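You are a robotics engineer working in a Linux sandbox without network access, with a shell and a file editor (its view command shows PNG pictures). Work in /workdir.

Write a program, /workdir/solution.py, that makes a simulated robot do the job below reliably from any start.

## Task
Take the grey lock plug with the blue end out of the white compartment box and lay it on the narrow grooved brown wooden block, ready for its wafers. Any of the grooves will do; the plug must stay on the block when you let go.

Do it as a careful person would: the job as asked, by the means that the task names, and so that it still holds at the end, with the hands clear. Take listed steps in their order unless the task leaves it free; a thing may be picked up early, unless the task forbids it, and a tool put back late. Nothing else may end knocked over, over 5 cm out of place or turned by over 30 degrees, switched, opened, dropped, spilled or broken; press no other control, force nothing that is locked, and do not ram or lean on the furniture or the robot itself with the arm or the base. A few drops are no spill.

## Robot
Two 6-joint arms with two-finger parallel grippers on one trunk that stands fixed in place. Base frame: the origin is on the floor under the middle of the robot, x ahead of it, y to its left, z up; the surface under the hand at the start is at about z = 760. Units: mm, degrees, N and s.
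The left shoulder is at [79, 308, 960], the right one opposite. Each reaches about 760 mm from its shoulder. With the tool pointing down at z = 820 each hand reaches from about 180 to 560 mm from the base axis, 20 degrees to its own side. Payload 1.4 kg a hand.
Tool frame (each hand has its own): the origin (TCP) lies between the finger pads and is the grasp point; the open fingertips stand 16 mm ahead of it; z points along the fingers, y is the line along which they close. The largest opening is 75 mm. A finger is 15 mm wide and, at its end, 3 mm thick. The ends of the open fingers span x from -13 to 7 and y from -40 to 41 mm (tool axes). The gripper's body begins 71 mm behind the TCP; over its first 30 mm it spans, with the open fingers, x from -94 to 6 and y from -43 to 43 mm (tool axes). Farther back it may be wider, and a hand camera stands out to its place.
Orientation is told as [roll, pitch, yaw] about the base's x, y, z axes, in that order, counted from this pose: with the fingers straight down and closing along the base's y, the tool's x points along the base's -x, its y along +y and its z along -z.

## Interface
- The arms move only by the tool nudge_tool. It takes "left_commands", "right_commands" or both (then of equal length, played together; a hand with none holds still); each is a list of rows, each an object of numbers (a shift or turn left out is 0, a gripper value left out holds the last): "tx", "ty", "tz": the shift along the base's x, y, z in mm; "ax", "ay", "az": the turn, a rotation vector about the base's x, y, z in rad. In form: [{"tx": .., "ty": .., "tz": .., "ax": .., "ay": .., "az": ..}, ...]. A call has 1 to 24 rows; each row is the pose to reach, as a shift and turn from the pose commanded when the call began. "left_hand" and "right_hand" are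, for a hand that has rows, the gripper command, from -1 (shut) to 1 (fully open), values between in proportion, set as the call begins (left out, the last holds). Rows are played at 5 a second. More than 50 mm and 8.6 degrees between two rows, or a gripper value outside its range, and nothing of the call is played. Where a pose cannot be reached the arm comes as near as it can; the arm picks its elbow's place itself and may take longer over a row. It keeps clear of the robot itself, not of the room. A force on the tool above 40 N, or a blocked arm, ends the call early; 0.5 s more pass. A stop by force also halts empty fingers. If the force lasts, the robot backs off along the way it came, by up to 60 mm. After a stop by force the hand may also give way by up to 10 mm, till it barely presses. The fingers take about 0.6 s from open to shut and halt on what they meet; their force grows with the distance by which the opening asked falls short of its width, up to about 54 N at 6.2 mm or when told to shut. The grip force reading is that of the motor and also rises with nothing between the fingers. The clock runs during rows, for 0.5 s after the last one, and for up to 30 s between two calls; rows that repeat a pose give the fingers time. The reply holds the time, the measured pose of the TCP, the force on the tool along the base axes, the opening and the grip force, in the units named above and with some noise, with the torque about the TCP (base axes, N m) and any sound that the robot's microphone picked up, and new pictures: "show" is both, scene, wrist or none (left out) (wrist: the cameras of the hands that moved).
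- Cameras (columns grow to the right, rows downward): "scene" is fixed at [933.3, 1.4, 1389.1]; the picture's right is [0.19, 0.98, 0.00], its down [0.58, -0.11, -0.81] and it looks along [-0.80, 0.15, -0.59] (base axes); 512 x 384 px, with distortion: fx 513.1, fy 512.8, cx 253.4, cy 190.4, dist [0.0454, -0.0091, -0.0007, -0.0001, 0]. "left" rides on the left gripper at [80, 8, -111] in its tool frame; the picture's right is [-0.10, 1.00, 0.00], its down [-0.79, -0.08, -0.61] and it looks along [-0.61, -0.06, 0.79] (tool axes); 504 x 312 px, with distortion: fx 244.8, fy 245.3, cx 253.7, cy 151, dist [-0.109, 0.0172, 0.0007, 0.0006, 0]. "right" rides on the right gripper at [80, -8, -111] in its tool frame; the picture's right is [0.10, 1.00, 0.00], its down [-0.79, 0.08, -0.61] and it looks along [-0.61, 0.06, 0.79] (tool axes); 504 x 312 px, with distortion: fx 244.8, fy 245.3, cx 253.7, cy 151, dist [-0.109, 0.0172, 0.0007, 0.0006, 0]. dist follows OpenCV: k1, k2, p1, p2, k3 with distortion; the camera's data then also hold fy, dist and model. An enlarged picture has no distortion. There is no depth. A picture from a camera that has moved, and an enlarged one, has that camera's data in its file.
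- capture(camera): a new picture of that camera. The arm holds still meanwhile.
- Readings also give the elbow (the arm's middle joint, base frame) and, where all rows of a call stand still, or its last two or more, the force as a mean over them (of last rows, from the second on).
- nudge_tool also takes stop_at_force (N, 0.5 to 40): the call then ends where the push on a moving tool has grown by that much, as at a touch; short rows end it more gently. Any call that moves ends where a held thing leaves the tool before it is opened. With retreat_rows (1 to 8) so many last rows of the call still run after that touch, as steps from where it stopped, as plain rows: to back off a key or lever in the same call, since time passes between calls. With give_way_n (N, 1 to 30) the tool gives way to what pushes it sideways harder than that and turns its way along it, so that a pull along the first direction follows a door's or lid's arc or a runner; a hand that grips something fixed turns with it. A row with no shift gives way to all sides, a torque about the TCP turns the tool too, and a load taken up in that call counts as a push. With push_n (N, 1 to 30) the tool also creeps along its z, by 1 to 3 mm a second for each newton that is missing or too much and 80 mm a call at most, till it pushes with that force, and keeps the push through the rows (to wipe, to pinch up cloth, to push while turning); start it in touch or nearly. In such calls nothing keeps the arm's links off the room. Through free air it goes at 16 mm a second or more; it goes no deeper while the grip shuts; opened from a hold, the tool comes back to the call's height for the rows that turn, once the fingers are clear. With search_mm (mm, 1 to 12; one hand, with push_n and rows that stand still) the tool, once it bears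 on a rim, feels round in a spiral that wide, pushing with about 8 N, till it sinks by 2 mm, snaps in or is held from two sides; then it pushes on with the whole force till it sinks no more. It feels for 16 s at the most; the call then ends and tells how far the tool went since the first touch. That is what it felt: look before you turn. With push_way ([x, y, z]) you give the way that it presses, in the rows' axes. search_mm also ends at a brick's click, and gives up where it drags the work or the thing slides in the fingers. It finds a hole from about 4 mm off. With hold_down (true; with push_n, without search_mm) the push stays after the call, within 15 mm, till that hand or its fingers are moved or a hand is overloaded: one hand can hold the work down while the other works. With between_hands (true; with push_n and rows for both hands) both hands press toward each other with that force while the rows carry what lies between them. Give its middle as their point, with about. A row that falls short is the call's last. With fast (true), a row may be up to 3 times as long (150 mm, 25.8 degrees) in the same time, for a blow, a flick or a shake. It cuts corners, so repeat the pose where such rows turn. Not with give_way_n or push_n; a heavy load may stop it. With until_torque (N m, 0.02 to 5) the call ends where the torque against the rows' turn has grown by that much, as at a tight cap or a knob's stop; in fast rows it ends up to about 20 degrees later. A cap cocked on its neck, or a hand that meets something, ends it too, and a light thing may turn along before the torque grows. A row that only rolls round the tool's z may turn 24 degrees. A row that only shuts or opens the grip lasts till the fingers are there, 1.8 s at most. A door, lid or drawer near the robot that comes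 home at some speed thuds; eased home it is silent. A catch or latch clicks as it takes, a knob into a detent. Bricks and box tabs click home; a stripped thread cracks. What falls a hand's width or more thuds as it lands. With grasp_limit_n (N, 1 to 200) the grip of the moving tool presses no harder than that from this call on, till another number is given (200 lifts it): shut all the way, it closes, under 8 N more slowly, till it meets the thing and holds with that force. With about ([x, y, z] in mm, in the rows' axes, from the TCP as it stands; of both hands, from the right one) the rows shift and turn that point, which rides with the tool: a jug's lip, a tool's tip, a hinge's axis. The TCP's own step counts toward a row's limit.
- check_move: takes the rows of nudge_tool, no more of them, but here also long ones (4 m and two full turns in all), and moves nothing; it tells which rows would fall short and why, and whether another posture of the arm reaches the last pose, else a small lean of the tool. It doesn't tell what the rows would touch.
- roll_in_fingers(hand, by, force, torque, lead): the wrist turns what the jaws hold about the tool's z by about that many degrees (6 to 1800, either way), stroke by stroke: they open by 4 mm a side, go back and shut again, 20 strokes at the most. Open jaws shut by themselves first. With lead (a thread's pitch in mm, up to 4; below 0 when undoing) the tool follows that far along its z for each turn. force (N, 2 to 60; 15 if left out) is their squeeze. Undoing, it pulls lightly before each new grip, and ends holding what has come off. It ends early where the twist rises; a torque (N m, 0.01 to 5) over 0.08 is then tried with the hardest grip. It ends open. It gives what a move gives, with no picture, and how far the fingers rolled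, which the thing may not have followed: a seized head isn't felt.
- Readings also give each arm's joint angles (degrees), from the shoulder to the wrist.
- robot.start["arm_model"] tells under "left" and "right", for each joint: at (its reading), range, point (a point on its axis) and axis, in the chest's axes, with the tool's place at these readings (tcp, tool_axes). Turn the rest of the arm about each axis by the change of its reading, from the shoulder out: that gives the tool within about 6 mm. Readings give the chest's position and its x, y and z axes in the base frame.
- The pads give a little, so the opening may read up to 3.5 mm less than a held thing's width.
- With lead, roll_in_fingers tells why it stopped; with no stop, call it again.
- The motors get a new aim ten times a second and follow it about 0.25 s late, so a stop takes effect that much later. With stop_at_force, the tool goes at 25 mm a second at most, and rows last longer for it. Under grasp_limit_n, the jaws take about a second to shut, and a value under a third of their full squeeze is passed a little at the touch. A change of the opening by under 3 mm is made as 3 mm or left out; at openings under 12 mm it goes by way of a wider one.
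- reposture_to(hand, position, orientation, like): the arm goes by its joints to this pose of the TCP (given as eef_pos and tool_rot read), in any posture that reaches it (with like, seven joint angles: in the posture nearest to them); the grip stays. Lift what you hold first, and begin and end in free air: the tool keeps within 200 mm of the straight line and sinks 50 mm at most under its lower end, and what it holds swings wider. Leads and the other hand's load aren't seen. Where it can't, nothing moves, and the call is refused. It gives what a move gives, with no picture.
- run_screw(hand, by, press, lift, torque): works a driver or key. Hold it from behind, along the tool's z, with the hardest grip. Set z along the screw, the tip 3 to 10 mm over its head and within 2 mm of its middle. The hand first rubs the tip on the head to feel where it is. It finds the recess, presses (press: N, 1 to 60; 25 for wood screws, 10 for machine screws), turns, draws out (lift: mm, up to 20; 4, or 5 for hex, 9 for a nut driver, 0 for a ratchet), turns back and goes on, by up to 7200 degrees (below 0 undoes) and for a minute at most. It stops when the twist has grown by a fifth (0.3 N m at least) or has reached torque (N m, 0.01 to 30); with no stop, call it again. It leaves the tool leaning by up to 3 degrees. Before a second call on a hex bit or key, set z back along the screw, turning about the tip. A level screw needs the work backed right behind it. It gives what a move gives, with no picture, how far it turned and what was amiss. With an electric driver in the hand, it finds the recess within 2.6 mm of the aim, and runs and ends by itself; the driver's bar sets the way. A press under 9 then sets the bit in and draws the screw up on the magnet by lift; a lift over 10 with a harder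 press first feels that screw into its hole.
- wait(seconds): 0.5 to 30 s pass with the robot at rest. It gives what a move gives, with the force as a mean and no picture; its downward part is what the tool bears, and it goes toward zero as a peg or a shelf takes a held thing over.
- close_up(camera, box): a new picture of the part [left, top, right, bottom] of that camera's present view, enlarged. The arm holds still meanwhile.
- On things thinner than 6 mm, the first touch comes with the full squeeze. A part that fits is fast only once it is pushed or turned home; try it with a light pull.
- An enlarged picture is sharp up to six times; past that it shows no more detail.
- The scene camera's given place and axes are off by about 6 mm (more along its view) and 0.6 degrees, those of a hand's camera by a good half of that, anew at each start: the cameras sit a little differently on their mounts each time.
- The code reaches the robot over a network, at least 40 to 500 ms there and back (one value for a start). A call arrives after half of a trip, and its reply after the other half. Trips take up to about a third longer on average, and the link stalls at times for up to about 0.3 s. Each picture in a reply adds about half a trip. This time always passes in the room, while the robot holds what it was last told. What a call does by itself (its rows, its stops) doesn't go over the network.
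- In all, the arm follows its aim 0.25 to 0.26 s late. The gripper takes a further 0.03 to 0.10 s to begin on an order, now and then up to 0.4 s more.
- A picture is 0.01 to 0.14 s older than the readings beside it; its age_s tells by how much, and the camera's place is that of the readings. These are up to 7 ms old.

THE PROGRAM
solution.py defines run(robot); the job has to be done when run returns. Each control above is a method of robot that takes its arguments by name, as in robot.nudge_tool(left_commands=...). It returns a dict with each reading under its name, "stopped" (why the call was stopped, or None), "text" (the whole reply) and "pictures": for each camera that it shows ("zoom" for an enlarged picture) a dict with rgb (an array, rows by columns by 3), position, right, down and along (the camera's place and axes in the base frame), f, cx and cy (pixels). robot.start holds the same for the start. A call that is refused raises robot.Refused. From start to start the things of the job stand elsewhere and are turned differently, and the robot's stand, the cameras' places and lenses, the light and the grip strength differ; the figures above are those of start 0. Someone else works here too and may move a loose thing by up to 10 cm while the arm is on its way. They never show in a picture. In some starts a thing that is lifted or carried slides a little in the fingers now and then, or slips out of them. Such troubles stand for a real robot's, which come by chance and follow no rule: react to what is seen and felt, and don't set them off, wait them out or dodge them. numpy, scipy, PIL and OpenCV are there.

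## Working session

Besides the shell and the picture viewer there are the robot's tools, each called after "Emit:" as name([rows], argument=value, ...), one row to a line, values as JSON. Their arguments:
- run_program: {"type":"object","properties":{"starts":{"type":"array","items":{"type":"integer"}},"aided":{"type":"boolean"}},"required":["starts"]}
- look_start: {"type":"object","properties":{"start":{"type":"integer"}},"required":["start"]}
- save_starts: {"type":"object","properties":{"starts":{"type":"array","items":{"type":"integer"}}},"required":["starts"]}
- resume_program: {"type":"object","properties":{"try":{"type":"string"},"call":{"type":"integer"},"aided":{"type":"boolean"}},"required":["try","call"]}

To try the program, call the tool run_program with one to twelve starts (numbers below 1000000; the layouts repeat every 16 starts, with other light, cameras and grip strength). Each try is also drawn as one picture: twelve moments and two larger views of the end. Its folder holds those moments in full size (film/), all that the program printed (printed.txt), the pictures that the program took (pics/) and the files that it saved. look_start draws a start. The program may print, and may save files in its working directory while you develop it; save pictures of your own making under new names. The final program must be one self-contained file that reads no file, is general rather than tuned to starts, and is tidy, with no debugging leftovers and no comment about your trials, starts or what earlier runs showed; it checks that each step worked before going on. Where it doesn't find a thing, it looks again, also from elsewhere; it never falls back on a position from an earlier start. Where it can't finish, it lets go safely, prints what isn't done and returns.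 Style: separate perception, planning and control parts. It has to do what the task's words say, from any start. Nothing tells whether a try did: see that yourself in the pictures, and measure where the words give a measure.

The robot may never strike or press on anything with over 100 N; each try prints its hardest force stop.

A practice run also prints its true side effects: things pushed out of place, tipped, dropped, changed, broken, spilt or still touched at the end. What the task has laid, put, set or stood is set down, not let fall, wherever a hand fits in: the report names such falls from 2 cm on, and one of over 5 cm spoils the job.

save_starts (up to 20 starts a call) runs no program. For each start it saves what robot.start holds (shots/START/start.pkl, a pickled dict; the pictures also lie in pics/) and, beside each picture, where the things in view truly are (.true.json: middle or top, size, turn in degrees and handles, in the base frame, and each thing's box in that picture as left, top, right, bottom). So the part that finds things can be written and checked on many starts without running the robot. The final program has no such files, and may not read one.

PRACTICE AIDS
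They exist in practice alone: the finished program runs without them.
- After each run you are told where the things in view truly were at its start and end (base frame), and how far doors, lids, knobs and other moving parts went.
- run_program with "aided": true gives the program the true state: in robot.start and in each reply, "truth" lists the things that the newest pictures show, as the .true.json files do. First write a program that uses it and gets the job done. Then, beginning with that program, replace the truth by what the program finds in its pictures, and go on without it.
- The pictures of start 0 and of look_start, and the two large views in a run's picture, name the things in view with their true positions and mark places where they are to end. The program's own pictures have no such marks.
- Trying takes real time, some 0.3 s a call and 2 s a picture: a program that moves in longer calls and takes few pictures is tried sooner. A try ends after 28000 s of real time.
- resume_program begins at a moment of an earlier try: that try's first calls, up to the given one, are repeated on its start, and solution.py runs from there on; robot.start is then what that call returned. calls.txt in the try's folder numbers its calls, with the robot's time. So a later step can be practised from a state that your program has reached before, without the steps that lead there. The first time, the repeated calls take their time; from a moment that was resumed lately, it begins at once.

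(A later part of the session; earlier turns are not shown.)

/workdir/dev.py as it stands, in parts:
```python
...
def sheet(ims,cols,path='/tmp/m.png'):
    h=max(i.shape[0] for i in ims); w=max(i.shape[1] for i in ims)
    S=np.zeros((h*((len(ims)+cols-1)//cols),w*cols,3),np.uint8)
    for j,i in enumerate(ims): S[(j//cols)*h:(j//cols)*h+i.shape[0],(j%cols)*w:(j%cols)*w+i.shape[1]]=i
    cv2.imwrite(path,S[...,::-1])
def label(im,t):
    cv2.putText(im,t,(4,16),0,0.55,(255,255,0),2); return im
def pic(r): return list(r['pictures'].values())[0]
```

View /tmp/m.png

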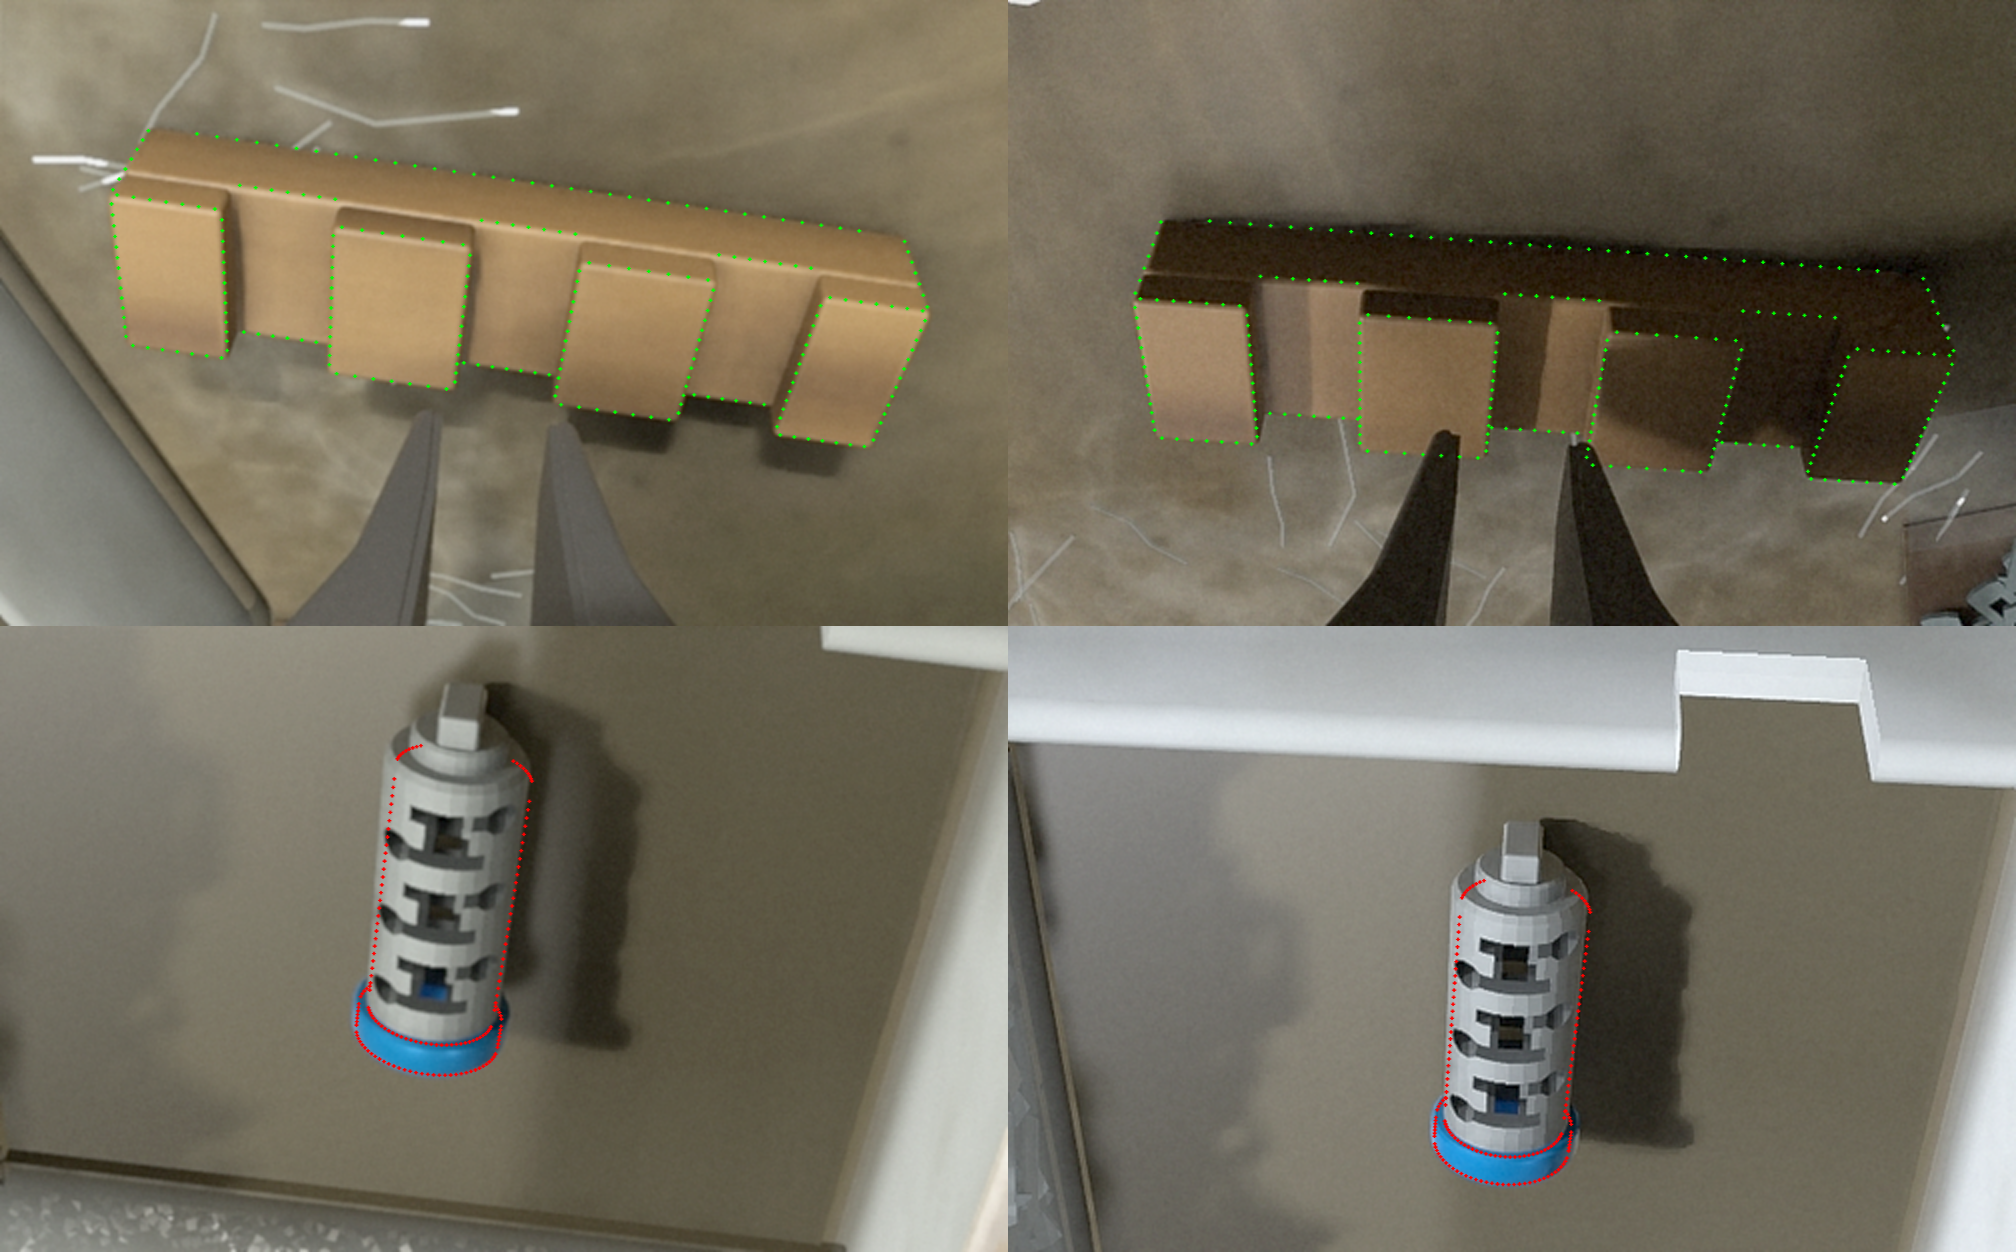

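```bash
cd /workdir; ls; ls runs; cat src/a_geometry.py; cat src/b_vision.py
```

```text
dev.py
kin.py
mont.py
pics
runs
shots
solution.py
src
start0
002_start0
003_start0
004_start0
005_start0
006_start16
006_start17
006_start18
006_start19
006_start20
006_start21
006_start22
006_start23
007_start16
import re
from dataclasses import dataclass

import cv2
import numpy as np
from scipy import ndimage
from scipy.spatial.transform import Rotation

# ---------------------------------------------------------------------------
# Geometry
# ---------------------------------------------------------------------------

BENCH_Z = 760.0
UP = np.array([0.0, 0.0, 1.0])
FINGERS_DOWN = np.diag([-1.0, 1.0, -1.0])


def unit(v):
    return v / np.maximum(np.linalg.norm(v, axis=-1, keepdims=True), 1e-9)


def rotation(vector):
    return Rotation.from_rotvec(vector).as_matrix()


def rotation_vector(matrix):
    return Rotation.from_matrix(matrix).as_rotvec()


def about_z(degrees):
    return rotation(UP * np.radians(degrees))


def about_y(degrees):
    return rotation([0.0, np.radians(degrees), 0.0])


def wrap(degrees):
    return (degrees + 180.0) % 360.0 - 180.0


class Pose:
    """A rigid transform: the columns of R are its axes and p is its origin."""

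    def __init__(self, R, p):
        self.R = np.asarray(R, float)
        self.p = np.asarray(p, float)

    def __matmul__(self, other):
        return Pose(self.R @ other.R, self.apply(other.p))

    def inverse(self):
        return Pose(self.R.T, -self.R.T @ self.p)

    def apply(self, points):
        return np.asarray(points, float) @ self.R.T + self.p

    def shifted(self, shift):
        return Pose(self.R, self.p + shift)

    def toward(self, other, share):
        turn = rotation_vector(other.R @ self.R.T)
        return Pose(rotation(turn * share) @ self.R, self.p + (other.p - self.p) * share)

    @property
    def heading(self):
        """Direction of the x axis seen from above, in degrees."""
        return np.degrees(np.arctan2(self.R[1, 0], self.R[0, 0]))


# ---------------------------------------------------------------------------
# Perception: pictures, shapes and the fitting of shapes to pictures
# ---------------------------------------------------------------------------

def camera_pose(picture):
    axes = np.column_stack([picture["right"], picture["down"], picture["along"]])
    return Pose(Rotation.from_matrix(axes).as_matrix(), picture["position"])


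class View:
    """A picture with its camera. Colours are log ratios, which shadows hardly change."""

    LIGHT, BLUE, RED = 0, 1, 2

    def __init__(self, picture, pose=None):
        self.pose = pose or camera_pose(picture)
        self.focal = np.array([picture["f"], picture.get("fy", picture["f"])], float)
        self.centre = np.array([picture["cx"], picture["cy"]], float)
        self.radial = np.asarray(picture.get("dist", (0.0, 0.0)), float)[:2]
        self.rgb = np.asarray(picture["rgb"], np.float32)
        self.size = np.array(self.rgb.shape[1::-1])
        red, green, blue = cv2.split(np.log(cv2.GaussianBlur(self.rgb, (0, 0), 0.7) + 10.0))
        self.colours = cv2.merge([(red + green + blue) / 3, blue - red, red - green])
        self.covered = np.zeros(self.rgb.shape[:2], np.uint8)

    def _spread(self, flat):
        r2 = np.minimum((flat ** 2).sum(-1, keepdims=True), 2.5)
        return 1 + self.radial[0] * r2 + self.radial[1] * r2 ** 2

    def project(self, points):
        local = (points - self.pose.p) @ self.pose.R
        flat = local[..., :2] / np.maximum(local[..., 2:], 1.0)
        return flat * self._spread(flat) * self.focal + self.centre

    def ray(self, pixel):
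        bent = flat = (np.asarray(pixel, float) - self.centre) / self.focal
        for _ in range(8):
            flat = bent / self._spread(flat)
        return unit(self.pose.R @ np.append(flat, 1.0))

    def point_at_height(self, pixel, z):
        ray = self.ray(pixel)
        return self.pose.p + ray * (z - self.pose.p[2]) / min(ray[2], -0.05)

    def scale_at(self, point):
        """Pixels per millimetre."""
        return self.focal[0] / max((point - self.pose.p) @ self.pose.R[:, 2], 1.0)

    def cover(self, convex_parts, margin=3):
        """Marks what these parts (each a set of corner points) hide."""
        for corners in convex_parts:
            hull = cv2.convexHull(np.clip(self.project(corners), -9000, 9000).astype(np.int32))
            cv2.fillConvexPoly(self.covered, hull, 1)
            cv2.polylines(self.covered, [hull], True, 1, 2 * margin)

    def shows(self, pixels):
        inside = ((pixels > 1) & (pixels < self.size - 2)).all(-1)
        index = np.clip(np.rint(pixels), 0, self.size - 1).astype(int)
        return inside & (self.covered[index[..., 1], index[..., 0]] == 0)

    def sample(self, pixels):
        grid = pixels.reshape(-1, pixels.shape[-2], 2).astype(np.float32)
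        values = cv2.remap(self.colours, grid, None, cv2.INTER_LINEAR, borderMode=cv2.BORDER_REPLICATE)
        return values.reshape(pixels.shape[:-1] + (3,))


SAMPLES = 7
ANY_EDGE = (1.0, 0.5, 1.0)
BLUE_EDGE = (0.0, 0.3, 0.0)


def line_pieces(start, end, count):
    """Cuts a straight edge into pieces of SAMPLES points each, sparing its very ends."""
    share = np.linspace(0.06, 0.94, count * SAMPLES)[:, None]
    return (np.asarray(start) * (1 - share) + np.asarray(end) * share).reshape(count, SAMPLES, 3)


class Shape:
    """A solid with known edges. edges() gives its pieces and the colour weights of each."""

    def unhidden(self, points, eye):
        steps = np.r_[0.3, 0.6, 1:8:0.75, 8:36:2.0][:, None]
        along = points[..., None, :] + unit(eye - points)[..., None, :] * steps
        return ~self.contains(along).any(-1)


class Block(Shape):
    """Origin in the middle of the ribs' tops; x along the grooves, y along the block, z up."""

    WIDTH, LENGTH, HEIGHT = 22.0, 100.0, 18.0
    GROOVE_WIDTH, GROOVE_DEPTH, PITCH = 12.6, 6.0, 30.0
    BEVEL = 0.3
    RADIUS = 55.0
    REST_Z = BENCH_Z + HEIGHT

    def __init__(self):
        w, half, floor = self.WIDTH / 2 - self.BEVEL, self.LENGTH / 2 - self.BEVEL, -self.GROOVE_DEPTH
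        self.grooves = np.array([-self.PITCH, 0.0, self.PITCH])
        walls = (self.grooves[:, None] + np.array([-1, 1]) * (self.GROOVE_WIDTH / 2 + self.BEVEL)).ravel()
        self.ribs = np.r_[-half, walls, half].reshape(4, 2)
        pieces = []
        for low, high in self.ribs:
            pieces += [line_pieces((-w, y, 0), (w, y, 0), 2) for y in (low, high)]
            pieces += [line_pieces((x, low, 0), (x, high, 0), 1) for x in (-w, w)]
        for low, high in walls.reshape(3, 2):
            pieces += [line_pieces((x, low, floor), (x, high, floor), 1) for x in (-w, w)]
        foot = -self.HEIGHT
        for side in (-1, 1):
            pieces.append(line_pieces((side * w, -half, foot), (side * w, half, foot), 5))
            pieces.append(line_pieces((-w, side * half, foot), (w, side * half, foot), 1))
            pieces += [line_pieces((x, side * half, foot), (x, side * half, 0), 1) for x in (-w, w)]
        self.pieces = np.concatenate(pieces)

    def edges(self, eye):
        return self.pieces, np.tile(ANY_EDGE, (len(self.pieces), 1))

    def contains(self, points):
        x, y, z = np.moveaxis(points, -1, 0)
        skin = self.BEVEL + 0.05
        off_groove = np.abs(np.abs(np.abs(y) - self.PITCH / 2) - self.PITCH / 2)
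        top = np.where(off_groove < self.GROOVE_WIDTH / 2 + skin, -self.GROOVE_DEPTH, 0.0)
        return ((np.abs(x) < self.WIDTH / 2 - skin) & (np.abs(y) < self.LENGTH / 2 - skin)
                & (z > -self.HEIGHT - 9) & (z < top - 0.05))


class Plug(Shape):
    """Origin in its middle; x along its axis toward the blue flange."""

    FLANGE = (13.5, 16.4, 7.1)
    BODY = (-10.5, 13.5, 6.2)
    NECK = (-13.0, -10.5, 4.2)
    RADIUS = 22.0
    REST_Z = BENCH_Z + 9.0

    def edges(self, eye):
        toward = np.arctan2(eye[2], eye[1])
        pieces, weights = [], []

        def ring(x, radius, angles):
            return np.stack(np.broadcast_arrays(x, radius * np.cos(angles), radius * np.sin(angles)), -1)

        def add_arc(x, radius, middle, half, weight):
            angles = middle + np.linspace(-0.9 * half, 0.9 * half, 5 * SAMPLES)
            pieces.append(ring(x, radius, angles).reshape(5, SAMPLES, 3))
            weights.extend([weight] * 5)

        for (low, high, radius), count, weight in ((self.FLANGE, 1, BLUE_EDGE), (self.BODY, 4, ANY_EDGE)):
            half = np.arccos(min(radius / np.hypot(eye[1], eye[2]), 0.9))
            for angle in (toward - half, toward + half):
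                pieces.append(line_pieces(ring(low, radius, angle), ring(high, radius, angle), count))
                weights.extend([weight] * count)
            for x, faces_eye in ((low, eye[0] < low), (high, eye[0] > high)):
                if weight is ANY_EDGE and x == high:
                    add_arc(x - 0.1, radius, toward, half, BLUE_EDGE)
                elif faces_eye:
                    add_arc(x, radius, toward + np.pi, np.pi - half, weight)
                else:
                    add_arc(x, radius, toward, half, weight)
        return np.concatenate(pieces), np.array(weights)

    def contains(self, points):
        x, off_axis = points[..., 0], np.hypot(points[..., 1], points[..., 2])
        return np.any([(x > low + 0.05) & (x < high - 0.05) & (off_axis < radius - 0.1)
                       for low, high, radius in (self.FLANGE, self.BODY, self.NECK)], axis=0)


@dataclass
class Fit:
    pose: Pose
    support: float
    seen: float
    information: np.ndarray = None


def edge_evidence(view, shape, pose, reach):
    """Looks across each visible edge piece, up to reach pixels, for the likeliest edge.

    Gives per piece: its middle, its normal in the picture, the edge's offset and how clear it is;
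    and the share of the shape's visible outline that the picture shows.
    """
    eye = pose.inverse().apply(view.pose.p)
    pieces, weights = shape.edges(eye)
    points = pose.apply(pieces)
    pixels = view.project(points)
    facing = shape.unhidden(pieces, eye)
    usable = facing & view.shows(pixels)
    keep = usable.sum(1) >= 4
    if keep.sum() < 5:
        return None
    seen = keep.sum() / max((facing.sum(1) >= 4).sum(), 1)
    points, pixels, usable, weights = points[keep], pixels[keep], usable[keep], weights[keep]
    normals = unit(np.gradient(pixels, axis=1))[..., ::-1] * (1, -1)
    step = max(0.5, reach / 12)
    offsets = np.arange(-np.ceil((reach + 2) / step), np.ceil((reach + 2) / step) + 1) * step
    across = view.sample(pixels[:, :, None] + normals[:, :, None] * offsets[:, None])
    share = usable / usable.sum(1, keepdims=True)
    profile = np.einsum("gk,gksc->gsc", share, across)
    slope = ndimage.gaussian_filter1d(profile, max(0.8 / step, 0.8), axis=1, order=1, mode="nearest")
    strength = np.linalg.norm(slope * weights[:, None], axis=2) / step
    before, here, after = strength[:, :-2], strength[:, 1:-1], strength[:, 2:]
    clarity = here / (here + 0.03) * ((here >= before) & (here > after))
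    best = np.argmax(clarity * np.exp(-2.0 * (offsets[1:-1] / reach) ** 2), axis=1)
    rows = np.arange(len(best))
    a, b, c = before[rows, best], here[rows, best], after[rows, best]
    offset = offsets[1:-1][best] + step * np.clip(0.5 * (a - c) / np.minimum(a - 2 * b + c, -1e-9), -1, 1)
    middle = np.einsum("gk,gkc->gc", share, points)
    return middle, unit(np.einsum("gk,gkc->gc", share, normals)), offset, clarity[rows, best], seen


def fit_shape(views, shape, guess, spread, reaches):
    """Moves a shape till its edges lie on those in the pictures.

    spread: how far the guess may be off, along (mm) and about (degrees) the shape's own axes.
    reaches: how far to look for edges in each round, in mm.
    """
    prior = np.diag(1 / np.r_[spread[:3], np.radians(spread[3:])] ** 2)
    pose = guess
    for reach in reaches:
        rows, errors, clarity, seen = [], [], [], 0.0
        for view in views:
            scale = view.scale_at(pose.p)
            found = edge_evidence(view, shape, pose, max(reach * scale, 1.5))
            if found is None:
                continue
            middle, normal, offset, clear, share = found
            moves = np.concatenate([np.broadcast_to(pose.R.T, (len(middle), 3, 3)),
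                                    np.cross(pose.R.T, (middle - pose.p)[:, None]) / 10], axis=1)
            flow = (view.project(middle[:, None] + 0.1 * moves) - view.project(middle)[:, None]) / 0.1
            rows.append(np.einsum("gmc,gc->gm", flow, normal) * (1, 1, 1, 10, 10, 10) / scale)
            errors.append(offset / scale)
            clarity.append(clear)
            seen = max(seen, share)
        if not rows:
            return Fit(guess, 0.0, 0.0)
        rows, errors, clarity = np.concatenate(rows), np.concatenate(errors), np.concatenate(clarity)
        pixel = 1 / max(view.scale_at(pose.p) for view in views)
        noise = max(0.3 * reach, 0.5 * pixel, 0.12)
        drift = np.r_[pose.R.T @ (guess.p - pose.p), rotation_vector(pose.R.T @ guess.R)]
        change = np.zeros(6)
        for trust in (3.0, 2.0, 1.3, 1.0):
            weight = clarity / (1 + ((errors - rows @ change) / (trust * noise)) ** 2) / noise ** 2
            information = (rows.T * weight) @ rows
            change = np.linalg.solve(information + prior, (rows.T * weight) @ errors + prior @ drift)
        pose = pose @ Pose(rotation(change[3:]), change[:3])
    miss = (errors - rows @ change) / max(0.35, 0.9 * pixel)
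    return Fit(pose, float(np.mean(clarity * np.exp(-0.5 * miss ** 2))), seen, information)
```

```bash
cd /workdir; cat src/c_detect.py; cat dev.py; cat kin.py; cat /tmp/v.py; cat solution.py
```

```text
# ---------------------------------------------------------------------------
# Perception: finding the plug and the block
# ---------------------------------------------------------------------------

WORK_AREA = np.array([[120.0, -520.0], [680.0, 520.0]])
COARSE = (4.0, 3.0, 2.0, 1.5, 1.0)
FINE = (1.2, 0.8, 0.6, 0.5, 0.5)


def in_work_area(point):
    return bool(((point[:2] > WORK_AREA[0]) & (point[:2] < WORK_AREA[1])).all())


def brownness(colours):
    return colours[..., View.RED] - 0.4 * colours[..., View.BLUE]


def block_candidates(view, count=3):
    """Places where a block-sized bar is browner than all round it: (score, pose), best first."""
    cell, height = 2.0, Block.REST_Z - 5
    xs, ys = (np.arange(low - 60, high + 60, cell) for low, high in WORK_AREA.T)
    ground = np.stack(np.broadcast_arrays(xs, ys[:, None], height), -1)
    valid = view.shows(view.project(ground)) & ((ground - view.pose.p) @ view.pose.R[:, 2] > 50)
    if valid.sum() < 500:
        return []
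    crop = ndimage.find_objects(valid.astype(int))[0]
    ground, valid = ground[crop], valid[crop]
    brown = brownness(view.sample(view.project(ground)))
    brown = np.maximum(brown, np.percentile(brown[valid], 40))
    layers = np.dstack([brown * valid, valid]).astype(np.float32)
    rows, columns = valid.shape
    side = int(np.hypot(rows, columns))

    # Patches in the block's axes as (middle, size): four on the block and six round it.
    patches = [((0, y), (18, 26)) for y in (-36, -12, 12, 36)]
    patches += [((x, y), (10, 50)) for x in (-24, 24) for y in (-24, 24)]
    patches += [((0, y), (18, 10)) for y in (-62, 62)]
    best, best_heading = np.full(valid.shape, -1.0), np.zeros(valid.shape)
    for heading in range(0, 180, 6):
        turn = cv2.getRotationMatrix2D((columns / 2, rows / 2), heading, 1.0)
        turn[:, 2] += (side - columns) / 2, (side - rows) / 2
        turned = cv2.warpAffine(layers, turn, (side, side))
        means = {}
        for size in {size for _, size in patches}:
            total, cover = cv2.split(cv2.blur(turned, (int(size[0] / cell), int(size[1] / cell))))
            means[size] = np.where(cover > 0.3, total / np.maximum(cover, 0.3), np.nan)
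        levels = np.array([np.roll(means[size], (-int(y / cell), -int(x / cell)), (0, 1))
                           for (x, y), size in patches])
        inside, outside = levels[:4], levels[4:]
        known = ~np.isnan(outside)
        usual = np.nansum(outside, 0) / np.maximum(known.sum(0, dtype=np.float32), 1)
        brownest = np.where(known, outside, usual).max(0)
        score = (inside.min(0) - (brownest + usual) / 2) + (inside.mean(0) - usual)
        score = np.where(known.sum(0) >= 4, np.nan_to_num(score, nan=-1.0), -1.0).astype(np.float32)
        score = cv2.warpAffine(score, turn, (columns, rows), flags=cv2.WARP_INVERSE_MAP | cv2.INTER_LINEAR)
        best_heading[score > best] = heading
        best = np.maximum(best, score)
    peaks = np.argwhere((best == ndimage.maximum_filter(best, 25)) & (best > 0.1))
    found = [(best[i, j], Pose(about_z(best_heading[i, j]), ground[i, j] + 5 * UP)) for i, j in peaks]
    return sorted((item for item in found if in_work_area(item[1].p)), key=lambda item: -item[0])[:count]


def ribs_are_brown(view, block, pose):
    """Guards against a fit that is off by one groove: each rib in sight must look like wood."""
    xs = np.linspace(-8, 8, 5)[:, None]
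    ribs = [np.stack(np.broadcast_arrays(xs, np.linspace(low + 2, high - 2, 5), 0.0), -1)
            for low, high in block.ribs]
    around = np.array([[(x, y, -block.HEIGHT) for y in np.linspace(-60, 60, 9)] for x in (-42, -34, 34, 42)])

    def level(points):
        pixels = view.project(pose.apply(points))
        shown = view.shows(pixels)
        return np.median(brownness(view.sample(pixels))[shown]) if shown.sum() >= 4 else np.nan

    levels, bench = np.array([level(rib) for rib in ribs]), level(around)
    if np.isnan(levels[[0, 3]]).any():
        return False
    return bool(np.isnan(bench) or np.nanmin(levels) - bench > 0.3 * max(np.nanmax(levels) - bench, 0.1))


def best_of_fits(views, shape, guesses, spread, keep=3):
    rough = sorted((fit_shape(views, shape, guess, spread, COARSE) for guess in guesses),
                   key=lambda fit: -fit.support)
    fine = [fit_shape(views, shape, fit.pose, spread, FINE) for fit in rough[:keep]]
    return sorted(fine, key=lambda fit: -fit.support)


def block_in(view, expected=None):
    """The block's pose in a close-up, or None."""
    block, spread = Block(), (12, 12, 12, 4, 4, 6)

    def seeds():
        if expected is not None:
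            yield expected
        yield from (pose for _, pose in block_candidates(view, 2))

    for seed in seeds():
        shifts = [(0, 0), (-4, 0), (4, 0), (0, -4), (0, 4)]
        guesses = [seed.shifted(seed.R @ (x, y, 0)) for x, y in shifts]
        sight = unit(seed.p - view.pose.p)
        guesses += [seed.shifted(sight * depth) for depth in (-12, 12)]
        for fit in best_of_fits([view], block, guesses, spread):
            if fit.support > 0.42 and fit.seen > 0.5 and ribs_are_brown(view, block, fit.pose):
                return fit
    return None


def flange_candidates(view, count=4):
    """Small spots that are much bluer than all round them: (score, place), best first."""
    blue = 0.3 * view.colours[..., View.BLUE] - view.colours[..., View.RED]
    middle = view.point_at_height(view.size / 2, Plug.REST_Z)
    size = int(np.clip(22 * view.scale_at(middle), 13, 201)) | 1
    rise = blue - cv2.morphologyEx(blue, cv2.MORPH_OPEN, np.ones((size, size), np.uint8))
    score = cv2.GaussianBlur(np.minimum(rise, blue - np.median(blue) - 0.1), (0, 0), size / 25)
    found = []
    for row, column in np.argwhere((score == ndimage.maximum_filter(score, size)) & (score > 0.2)):
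        parts, _ = ndimage.label(score > 0.6 * score[row, column])
        pixel = np.argwhere(parts == parts[row, column]).mean(0)[::-1]
        place = view.point_at_height(pixel, Plug.REST_Z + 2)
        if in_work_area(place):
            found.append((score[row, column], place))
    return sorted(found, key=lambda item: -item[0])[:count]


def plug_in(view, expected=None):
    """The pose of a lying plug in a close-up, or None."""
    plug, spread = Plug(), (10, 10, 10, 0.1, 4, 10)
    flange_x = np.mean(plug.FLANGE[:2])
    for score, place in flange_candidates(view, 2):
        if score < 0.6:
            break
        headings, sight = range(0, 360, 20), unit(place - view.pose.p)
        if expected is not None and np.linalg.norm(np.cross(expected.p - place, sight)) < 30:
            place = place + sight * ((expected.apply((flange_x, 0, 2)) - place) @ sight)
        axes = [about_z(heading) @ about_y(-2) for heading in headings]
        guesses = [Pose(R, place - R @ (flange_x, 0, 2)) for R in axes]
        fit = best_of_fits([view], plug, guesses, spread)[0]
        if fit.support > 0.5 and fit.seen > 0.6:
            return fit
    return None


import glob,pickle,numpy as np,cv2,json,os,sys
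SRC=''.join(open(f).read() for f in sorted(glob.glob('/workdir/src/*.py')))
exec(compile(SRC,'SRC','exec'),globals())
def draw(view,items,size=None,k=2):
    im=cv2.resize((255*(view.rgb/255)**0.7).astype(np.uint8),None,fx=k,fy=k,interpolation=cv2.INTER_CUBIC)
    for shape,pose,col in items:
        eye=pose.inverse().apply(view.pose.p); P,_=shape.edges(eye); ok=shape.unhidden(P,eye); uv=view.project(pose.apply(P)); ok&=view.shows(uv)
        for u in uv[ok]: cv2.circle(im,tuple(np.rint(((u+.5)*k-.5)*8).astype(int).tolist()),10,col,-1,cv2.LINE_AA,3)
    return im if size is None else cv2.resize(im,size,interpolation=cv2.INTER_AREA)
def sheet(ims,cols,path='/tmp/m.png'):
    h=max(i.shape[0] for i in ims); w=max(i.shape[1] for i in ims)
    S=np.zeros((h*((len(ims)+cols-1)//cols),w*cols,3),np.uint8)
    for j,i in enumerate(ims): S[(j//cols)*h:(j//cols)*h+i.shape[0],(j%cols)*w:(j%cols)*w+i.shape[1]]=i
    cv2.imwrite(path,S[...,::-1])
def label(im,t):
    cv2.putText(im,t,(4,16),0,0.55,(255,255,0),2); return im
def pic(r): return list(r['pictures'].values())[0]
import numpy as np
from scipy.spatial.transform import Rotation as Rot
DOWN=np.diag([-1,1,-1.])
class Kin:
    def __init__(s,start,side):
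        m=start['arm_model'][side]; A=np.array(start['chest axes'],float).T; c=np.array(start['chest position'],float)
        s.idx=[i for i,a in enumerate(m['axis']) if np.linalg.norm(a)>.5]
        s.q0=np.array(m['at'])[s.idx]; s.rng=np.array(m['range'])[s.idx]
        s.pt=np.array(m['point'])[s.idx]@A.T+c; s.ax=np.array(m['axis'])[s.idx]@A.T; s.ax/=np.linalg.norm(s.ax,axis=1)[:,None]
        s.p0=A@m['tcp']+c; s.R0=Rot.from_matrix(A@np.array(m['tool_axes']).T).as_matrix()
    def fk(s,q):
        R=np.eye(3); t=np.zeros(3); pts=[];axs=[]
        for p,a,d in zip(s.pt,s.ax,np.radians(q-s.q0)):
            pts.append(R@p+t); axs.append(R@a)
            Q=Rot.from_rotvec(a*d).as_matrix(); t=t+R@(p-Q@p); R=R@Q
        return R@s.p0+t,R@s.R0,np.array(pts),np.array(axs)
exec(open('/workdir/dev.py').read())
import time
FB=[];FP=[]
def e(f): return 'None' if f is None else f"{f.support:.2f} {f.seen:.2f} {f.pose.p.round(0)} {Rotation.from_matrix(f.pose.R).as_euler('xyz',degrees=True).round(0)}"
for s in range(16,24):
    log=dict(pickle.load(open(f'runs/006_start{s}/log.pkl','rb'))); t0=time.time()
    o=[]
    for n in ('sb','b880','b830','b812'):
        v=View(pic(log[n])); f=block_in(v); o.append(e(f))
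        if f: FB.append((v,f,n))
    print(s,'B',' | '.join(o)); o=[]
    for n in ('sp','p880','p840'):
        v=View(pic(log[n])); f=plug_in(v); o.append(e(f))
        if f: FP.append((v,f,n))
    print(s,'P',' | '.join(o),round(time.time()-t0,1))
def tune(cls,F,params,spread):
    def sc(): return np.mean([fit_shape([v],cls(),f.pose,spread,(0.8,0.5,0.5)).support for v,f,n in F])
    for rep in range(1):
      for name,idx,st in params:
        def get(): x=getattr(cls,name); return x if idx is None else x[idx]
        def put(val):
            if idx is None: setattr(cls,name,val)
            else:
                x=list(getattr(cls,name)); x[idx]=val; setattr(cls,name,tuple(x))
                if cls is Plug: Plug.BODY=(Plug.BODY[0],Plug.FLANGE[0],Plug.BODY[2])
        x0=get(); r=[]
        for k in range(-2,3): put(x0+k*st); r.append(sc())
        put(x0+(int(np.argmax(r))-2)*st); print(name,idx,round(get(),2),np.round(r,3))
tune(Block,[x for x in FB if x[2]!='sb'],[('GROOVE_WIDTH',None,.15),('GROOVE_DEPTH',None,.2),('PITCH',None,.1),('BEVEL',None,.07)],(12,12,12,4,4,6))
tune(Plug,FP,[('FLANGE',0,.2),('FLANGE',2,.1),('BODY',0,.3),('BODY',2,.1)],(10,10,10,.1,4,10))
sheet([draw(v,[(Block(),f.pose,(0,255,0))]) for v,f,n in FB if n=='b812'][1:3]+[draw(v,[(Plug(),f.pose,(255,0,0))]) for v,f,n in FP if n=='p840'][1:5:3],2)
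import numpy as np, pickle
from scipy.spatial.transform import Rotation as Rot
import numpy as np
from scipy.spatial.transform import Rotation as Rot
DOWN=np.diag([-1,1,-1.])
class Kin:
    def __init__(s,start,side):
        m=start['arm_model'][side]; A=np.array(start['chest axes'],float).T; c=np.array(start['chest position'],float)
        s.idx=[i for i,a in enumerate(m['axis']) if np.linalg.norm(a)>.5]
        s.q0=np.array(m['at'])[s.idx]; s.rng=np.array(m['range'])[s.idx]
        s.pt=np.array(m['point'])[s.idx]@A.T+c; s.ax=np.array(m['axis'])[s.idx]@A.T; s.ax/=np.linalg.norm(s.ax,axis=1)[:,None]
        s.p0=A@m['tcp']+c; s.R0=Rot.from_matrix(A@np.array(m['tool_axes']).T).as_matrix()
    def fk(s,q):
        R=np.eye(3); t=np.zeros(3); pts=[];axs=[]
        for p,a,d in zip(s.pt,s.ax,np.radians(q-s.q0)):
            pts.append(R@p+t); axs.append(R@a)
            Q=Rot.from_rotvec(a*d).as_matrix(); t=t+R@(p-Q@p); R=R@Q
        return R@s.p0+t,R@s.R0,np.array(pts),np.array(axs)
def att(yaw,lean): return (Rot.from_euler('z',yaw,degrees=True)*Rot.from_euler('y',-lean,degrees=True)).as_matrix()@DOWN
def run(robot):
    k=Kin(robot.start,'right'); log=[]
    S={'p':np.array(robot.start['right_eef_pos']),'R':Rot.from_euler('xyz',robot.start['right_tool_rot'],degrees=True).as_matrix()@DOWN}
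    def send(poses,tag,**kw):
        rows=[dict(zip(('tx','ty','tz','ax','ay','az'),map(float,np.r_[p-S['p'],Rot.from_matrix(R@S['R'].T).as_rotvec()]))) for p,R in poses]
        r=robot.nudge_tool(right_commands=rows,**kw); S['p'],S['R']=poses[-1]
        log.append((tag,S['p'],S['R'],{a:b for a,b in r.items() if a.startswith('right') or a in('clock','stopped')})); return r
    def go(p,R,n,tag='go'):
        rv=Rot.from_matrix(R@S['R'].T).as_rotvec()
        return send([(S['p']+(p-S['p'])*t,Rot.from_rotvec(rv*t).as_matrix()@S['R']) for t in np.arange(1,n+1)/n],tag)
    r=go(np.array([330,-110,850.]),att(30,12),12)
    q=np.array(r['right_joint angles'])[k.idx]
    _,_,pts,axs=k.fk(q)
    p0,R0=S['p'].copy(),S['R'].copy()
    for j in range(5):
        v=np.cross(axs[j],p0-pts[j]); arm=np.linalg.norm(v); step=(0.5 if j in(0,3,4) else 1.0)/arm
        for a in list(range(1,13))+list(range(11,-13,-1))+list(range(-11,1)):
            Q=Rot.from_rotvec(axs[j]*a*step).as_matrix()
            send([(pts[j]+Q@(p0-pts[j]),Q@R0)],(j,a*step*arm,v/arm))
    pickle.dump((robot.start['arm_model'],log),open('log.pkl','wb'))
```

View /workdir/start0/pics/000_scene.png

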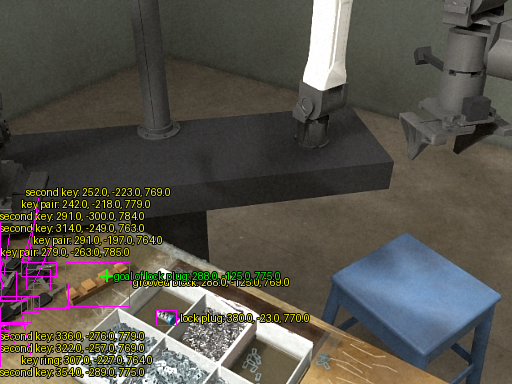

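```bash
cd /workdir; cat > /tmp/a.py <<'E'
exec(open('/workdir/dev.py').read())
ims=[]
for s in (16,18,21):
    log=dict(pickle.load(open(f'runs/006_start{s}/log.pkl','rb')))
    if s==16: print(list(log)); print({k:v for k,v in log['p840'].items() if k not in('pictures','truth')})
    for n in ('p840_full','p840','f75','f30'):
        if n in log: ims.append(label(pic(log[n])['rgb'].copy(),f'{s} {n}'))
sheet(ims,4)
E
python /tmp/a.py; cat shots/0/pics/*scene*.true.json | head -c 2500
```

```text
['sp', 'sb', 'scene', 'p880_full', 'p880', 'f75', 'p840_full', 'p840', 'f30', 'b880_full', 'b880', 'b830_full', 'b830', 'b812_full', 'b812']
{'stopped': None, 'text': '3.99 times; it has an f, cx and cy of its own', '3.99 times; it has an f, cx and cy of its own': '', 'state': {'right_eef_pos': [380.9, -22.8, 839.5], 'right_tool_rot': [0.0, -11.7, 45.1], 'right_force': [-3.8, -3.8, 0.3], 'right_ft_torque': [0.04, -0.02, 0.0], 'right_opening': 30.6, 'right_gripper_force': 0.1, 'right_joint angles': [40.9, 37.6, 0.0, 85.9, 44.8, 89.2, -4.1], 'right_elbow': [196.9, -181.2, 1169.0]}}
{"time_s": 0.0, "things": [{"name": "lock plug", "centre": [380.0, -23.0, 770.0], "size": [33.0, 14.0, 14.0], "yaw": -135.0, "tilt": 3, "foot_top_z": [762.0, 778.0], "box": [156, 310, 176, 325]}, {"name": "grooved block", "centre": [288.0, -125.0, 769.0], "size": [22.0, 100.0, 18.0], "yaw": 31.0, "tilt": 0, "foot_top_z": [760.0, 778.0], "box": [65, 262, 129, 306]}, {"name": "key ring", "centre": [313.0, -274.0, 781.0], "moves": "turns", "axis": [0.06, -0.14, 0.99], "pivot": [301.0, -273.0, 782.0], "now": 17.8, "shut_open": [-150.0, 150.0]}, {"name": "key pair", "centre": [279.0, -263.0, 785.0], "size": [56.0, 25.0, 6.0], "yaw": 156.0, "tilt": 9, "foot_top_z": [777.0, 792.0], "box": [-9, 271, 16, 301]},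 {"name": "second key", "centre": [336.0, -276.0, 779.0], "moves": "turns", "axis": [0.06, -0.14, 0.99], "pivot": [325.0, -275.0, 780.0], "now": 1.8, "shut_open": [-150.0, 150.0], "box": [-9, 307, 0, 323]}, {"name": "second key", "centre": [322.0, -257.0, 769.0], "moves": "turns", "axis": [-0.01, -0.04, 1.0], "pivot": [329.0, -266.0, 769.0], "now": 24.1, "shut_open": [-150.0, 150.0], "box": [-2, 296, 31, 322]}, {"name": "key ring", "centre": [307.0, -227.0, 764.0], "moves": "turns", "axis": [-0.02, -0.01, 1.0], "pivot": [307.0, -215.0, 764.0], "now": -39.6, "shut_open": [-150.0, 150.0], "box": [21, 296, 39, 312]}, {"name": "key pair", "centre": [291.0, -197.0, 764.0], "size": [56.0, 25.0, 6.0], "yaw": 131.0, "tilt": 2, "foot_top_z": [760.0, 767.0], "box": [33, 283, 68, 308]}, {"name": "second key", "centre": [354.0, -289.0, 775.0], "moves": "turns", "axis": [-0.03, 0.04, 1.0], "pivot": [355.0, -300.0, 776.0], "now": 39.9, "shut_open": [-150.0, 150.0], "box": [-9, 323, 9, 330]}, {"name": "second key", "centre": [314.0, -249.0, 763.0], "moves": "turns", "axis": [-0.02, -0.01, 1.0], "pivot": [307.0, -240.0, 763.0], "now": 32.5, "shut_open": [-150.0, 150.0], "box": [-9, 300, 27, 324]}, {"name": "second key", "centre": [291.0, -300.0, 784.0], "moves": "turns", "axis": [-0.03, 0.2, 0.98], "pivot": [300.0, -307.0, 786.0], "now": 19.4, "shut_open": [-150.0, 150.0], "box": [-9, 280, 1, 289]}, {"name": "key ring", "centre": [306.0, -318.0, 788.0], "moves": "turns", "axis": [-0.03, 0.2, 0.98], "pivot": [312.0, -328.0, 790.0], "now": -6.8, "shut_open": [-150.0, 150.0]}, {"name": "key pair", "centre": [313.0, -292.0, 777.0], "size": [56.0, 25.0, 6.0], "yaw": 67.0, "tilt": 13, "foot_top_z": [768.0, 786.0]}, {"name": "second key", "centre": [282.0, -319.0, 794.0], "moves": 
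```

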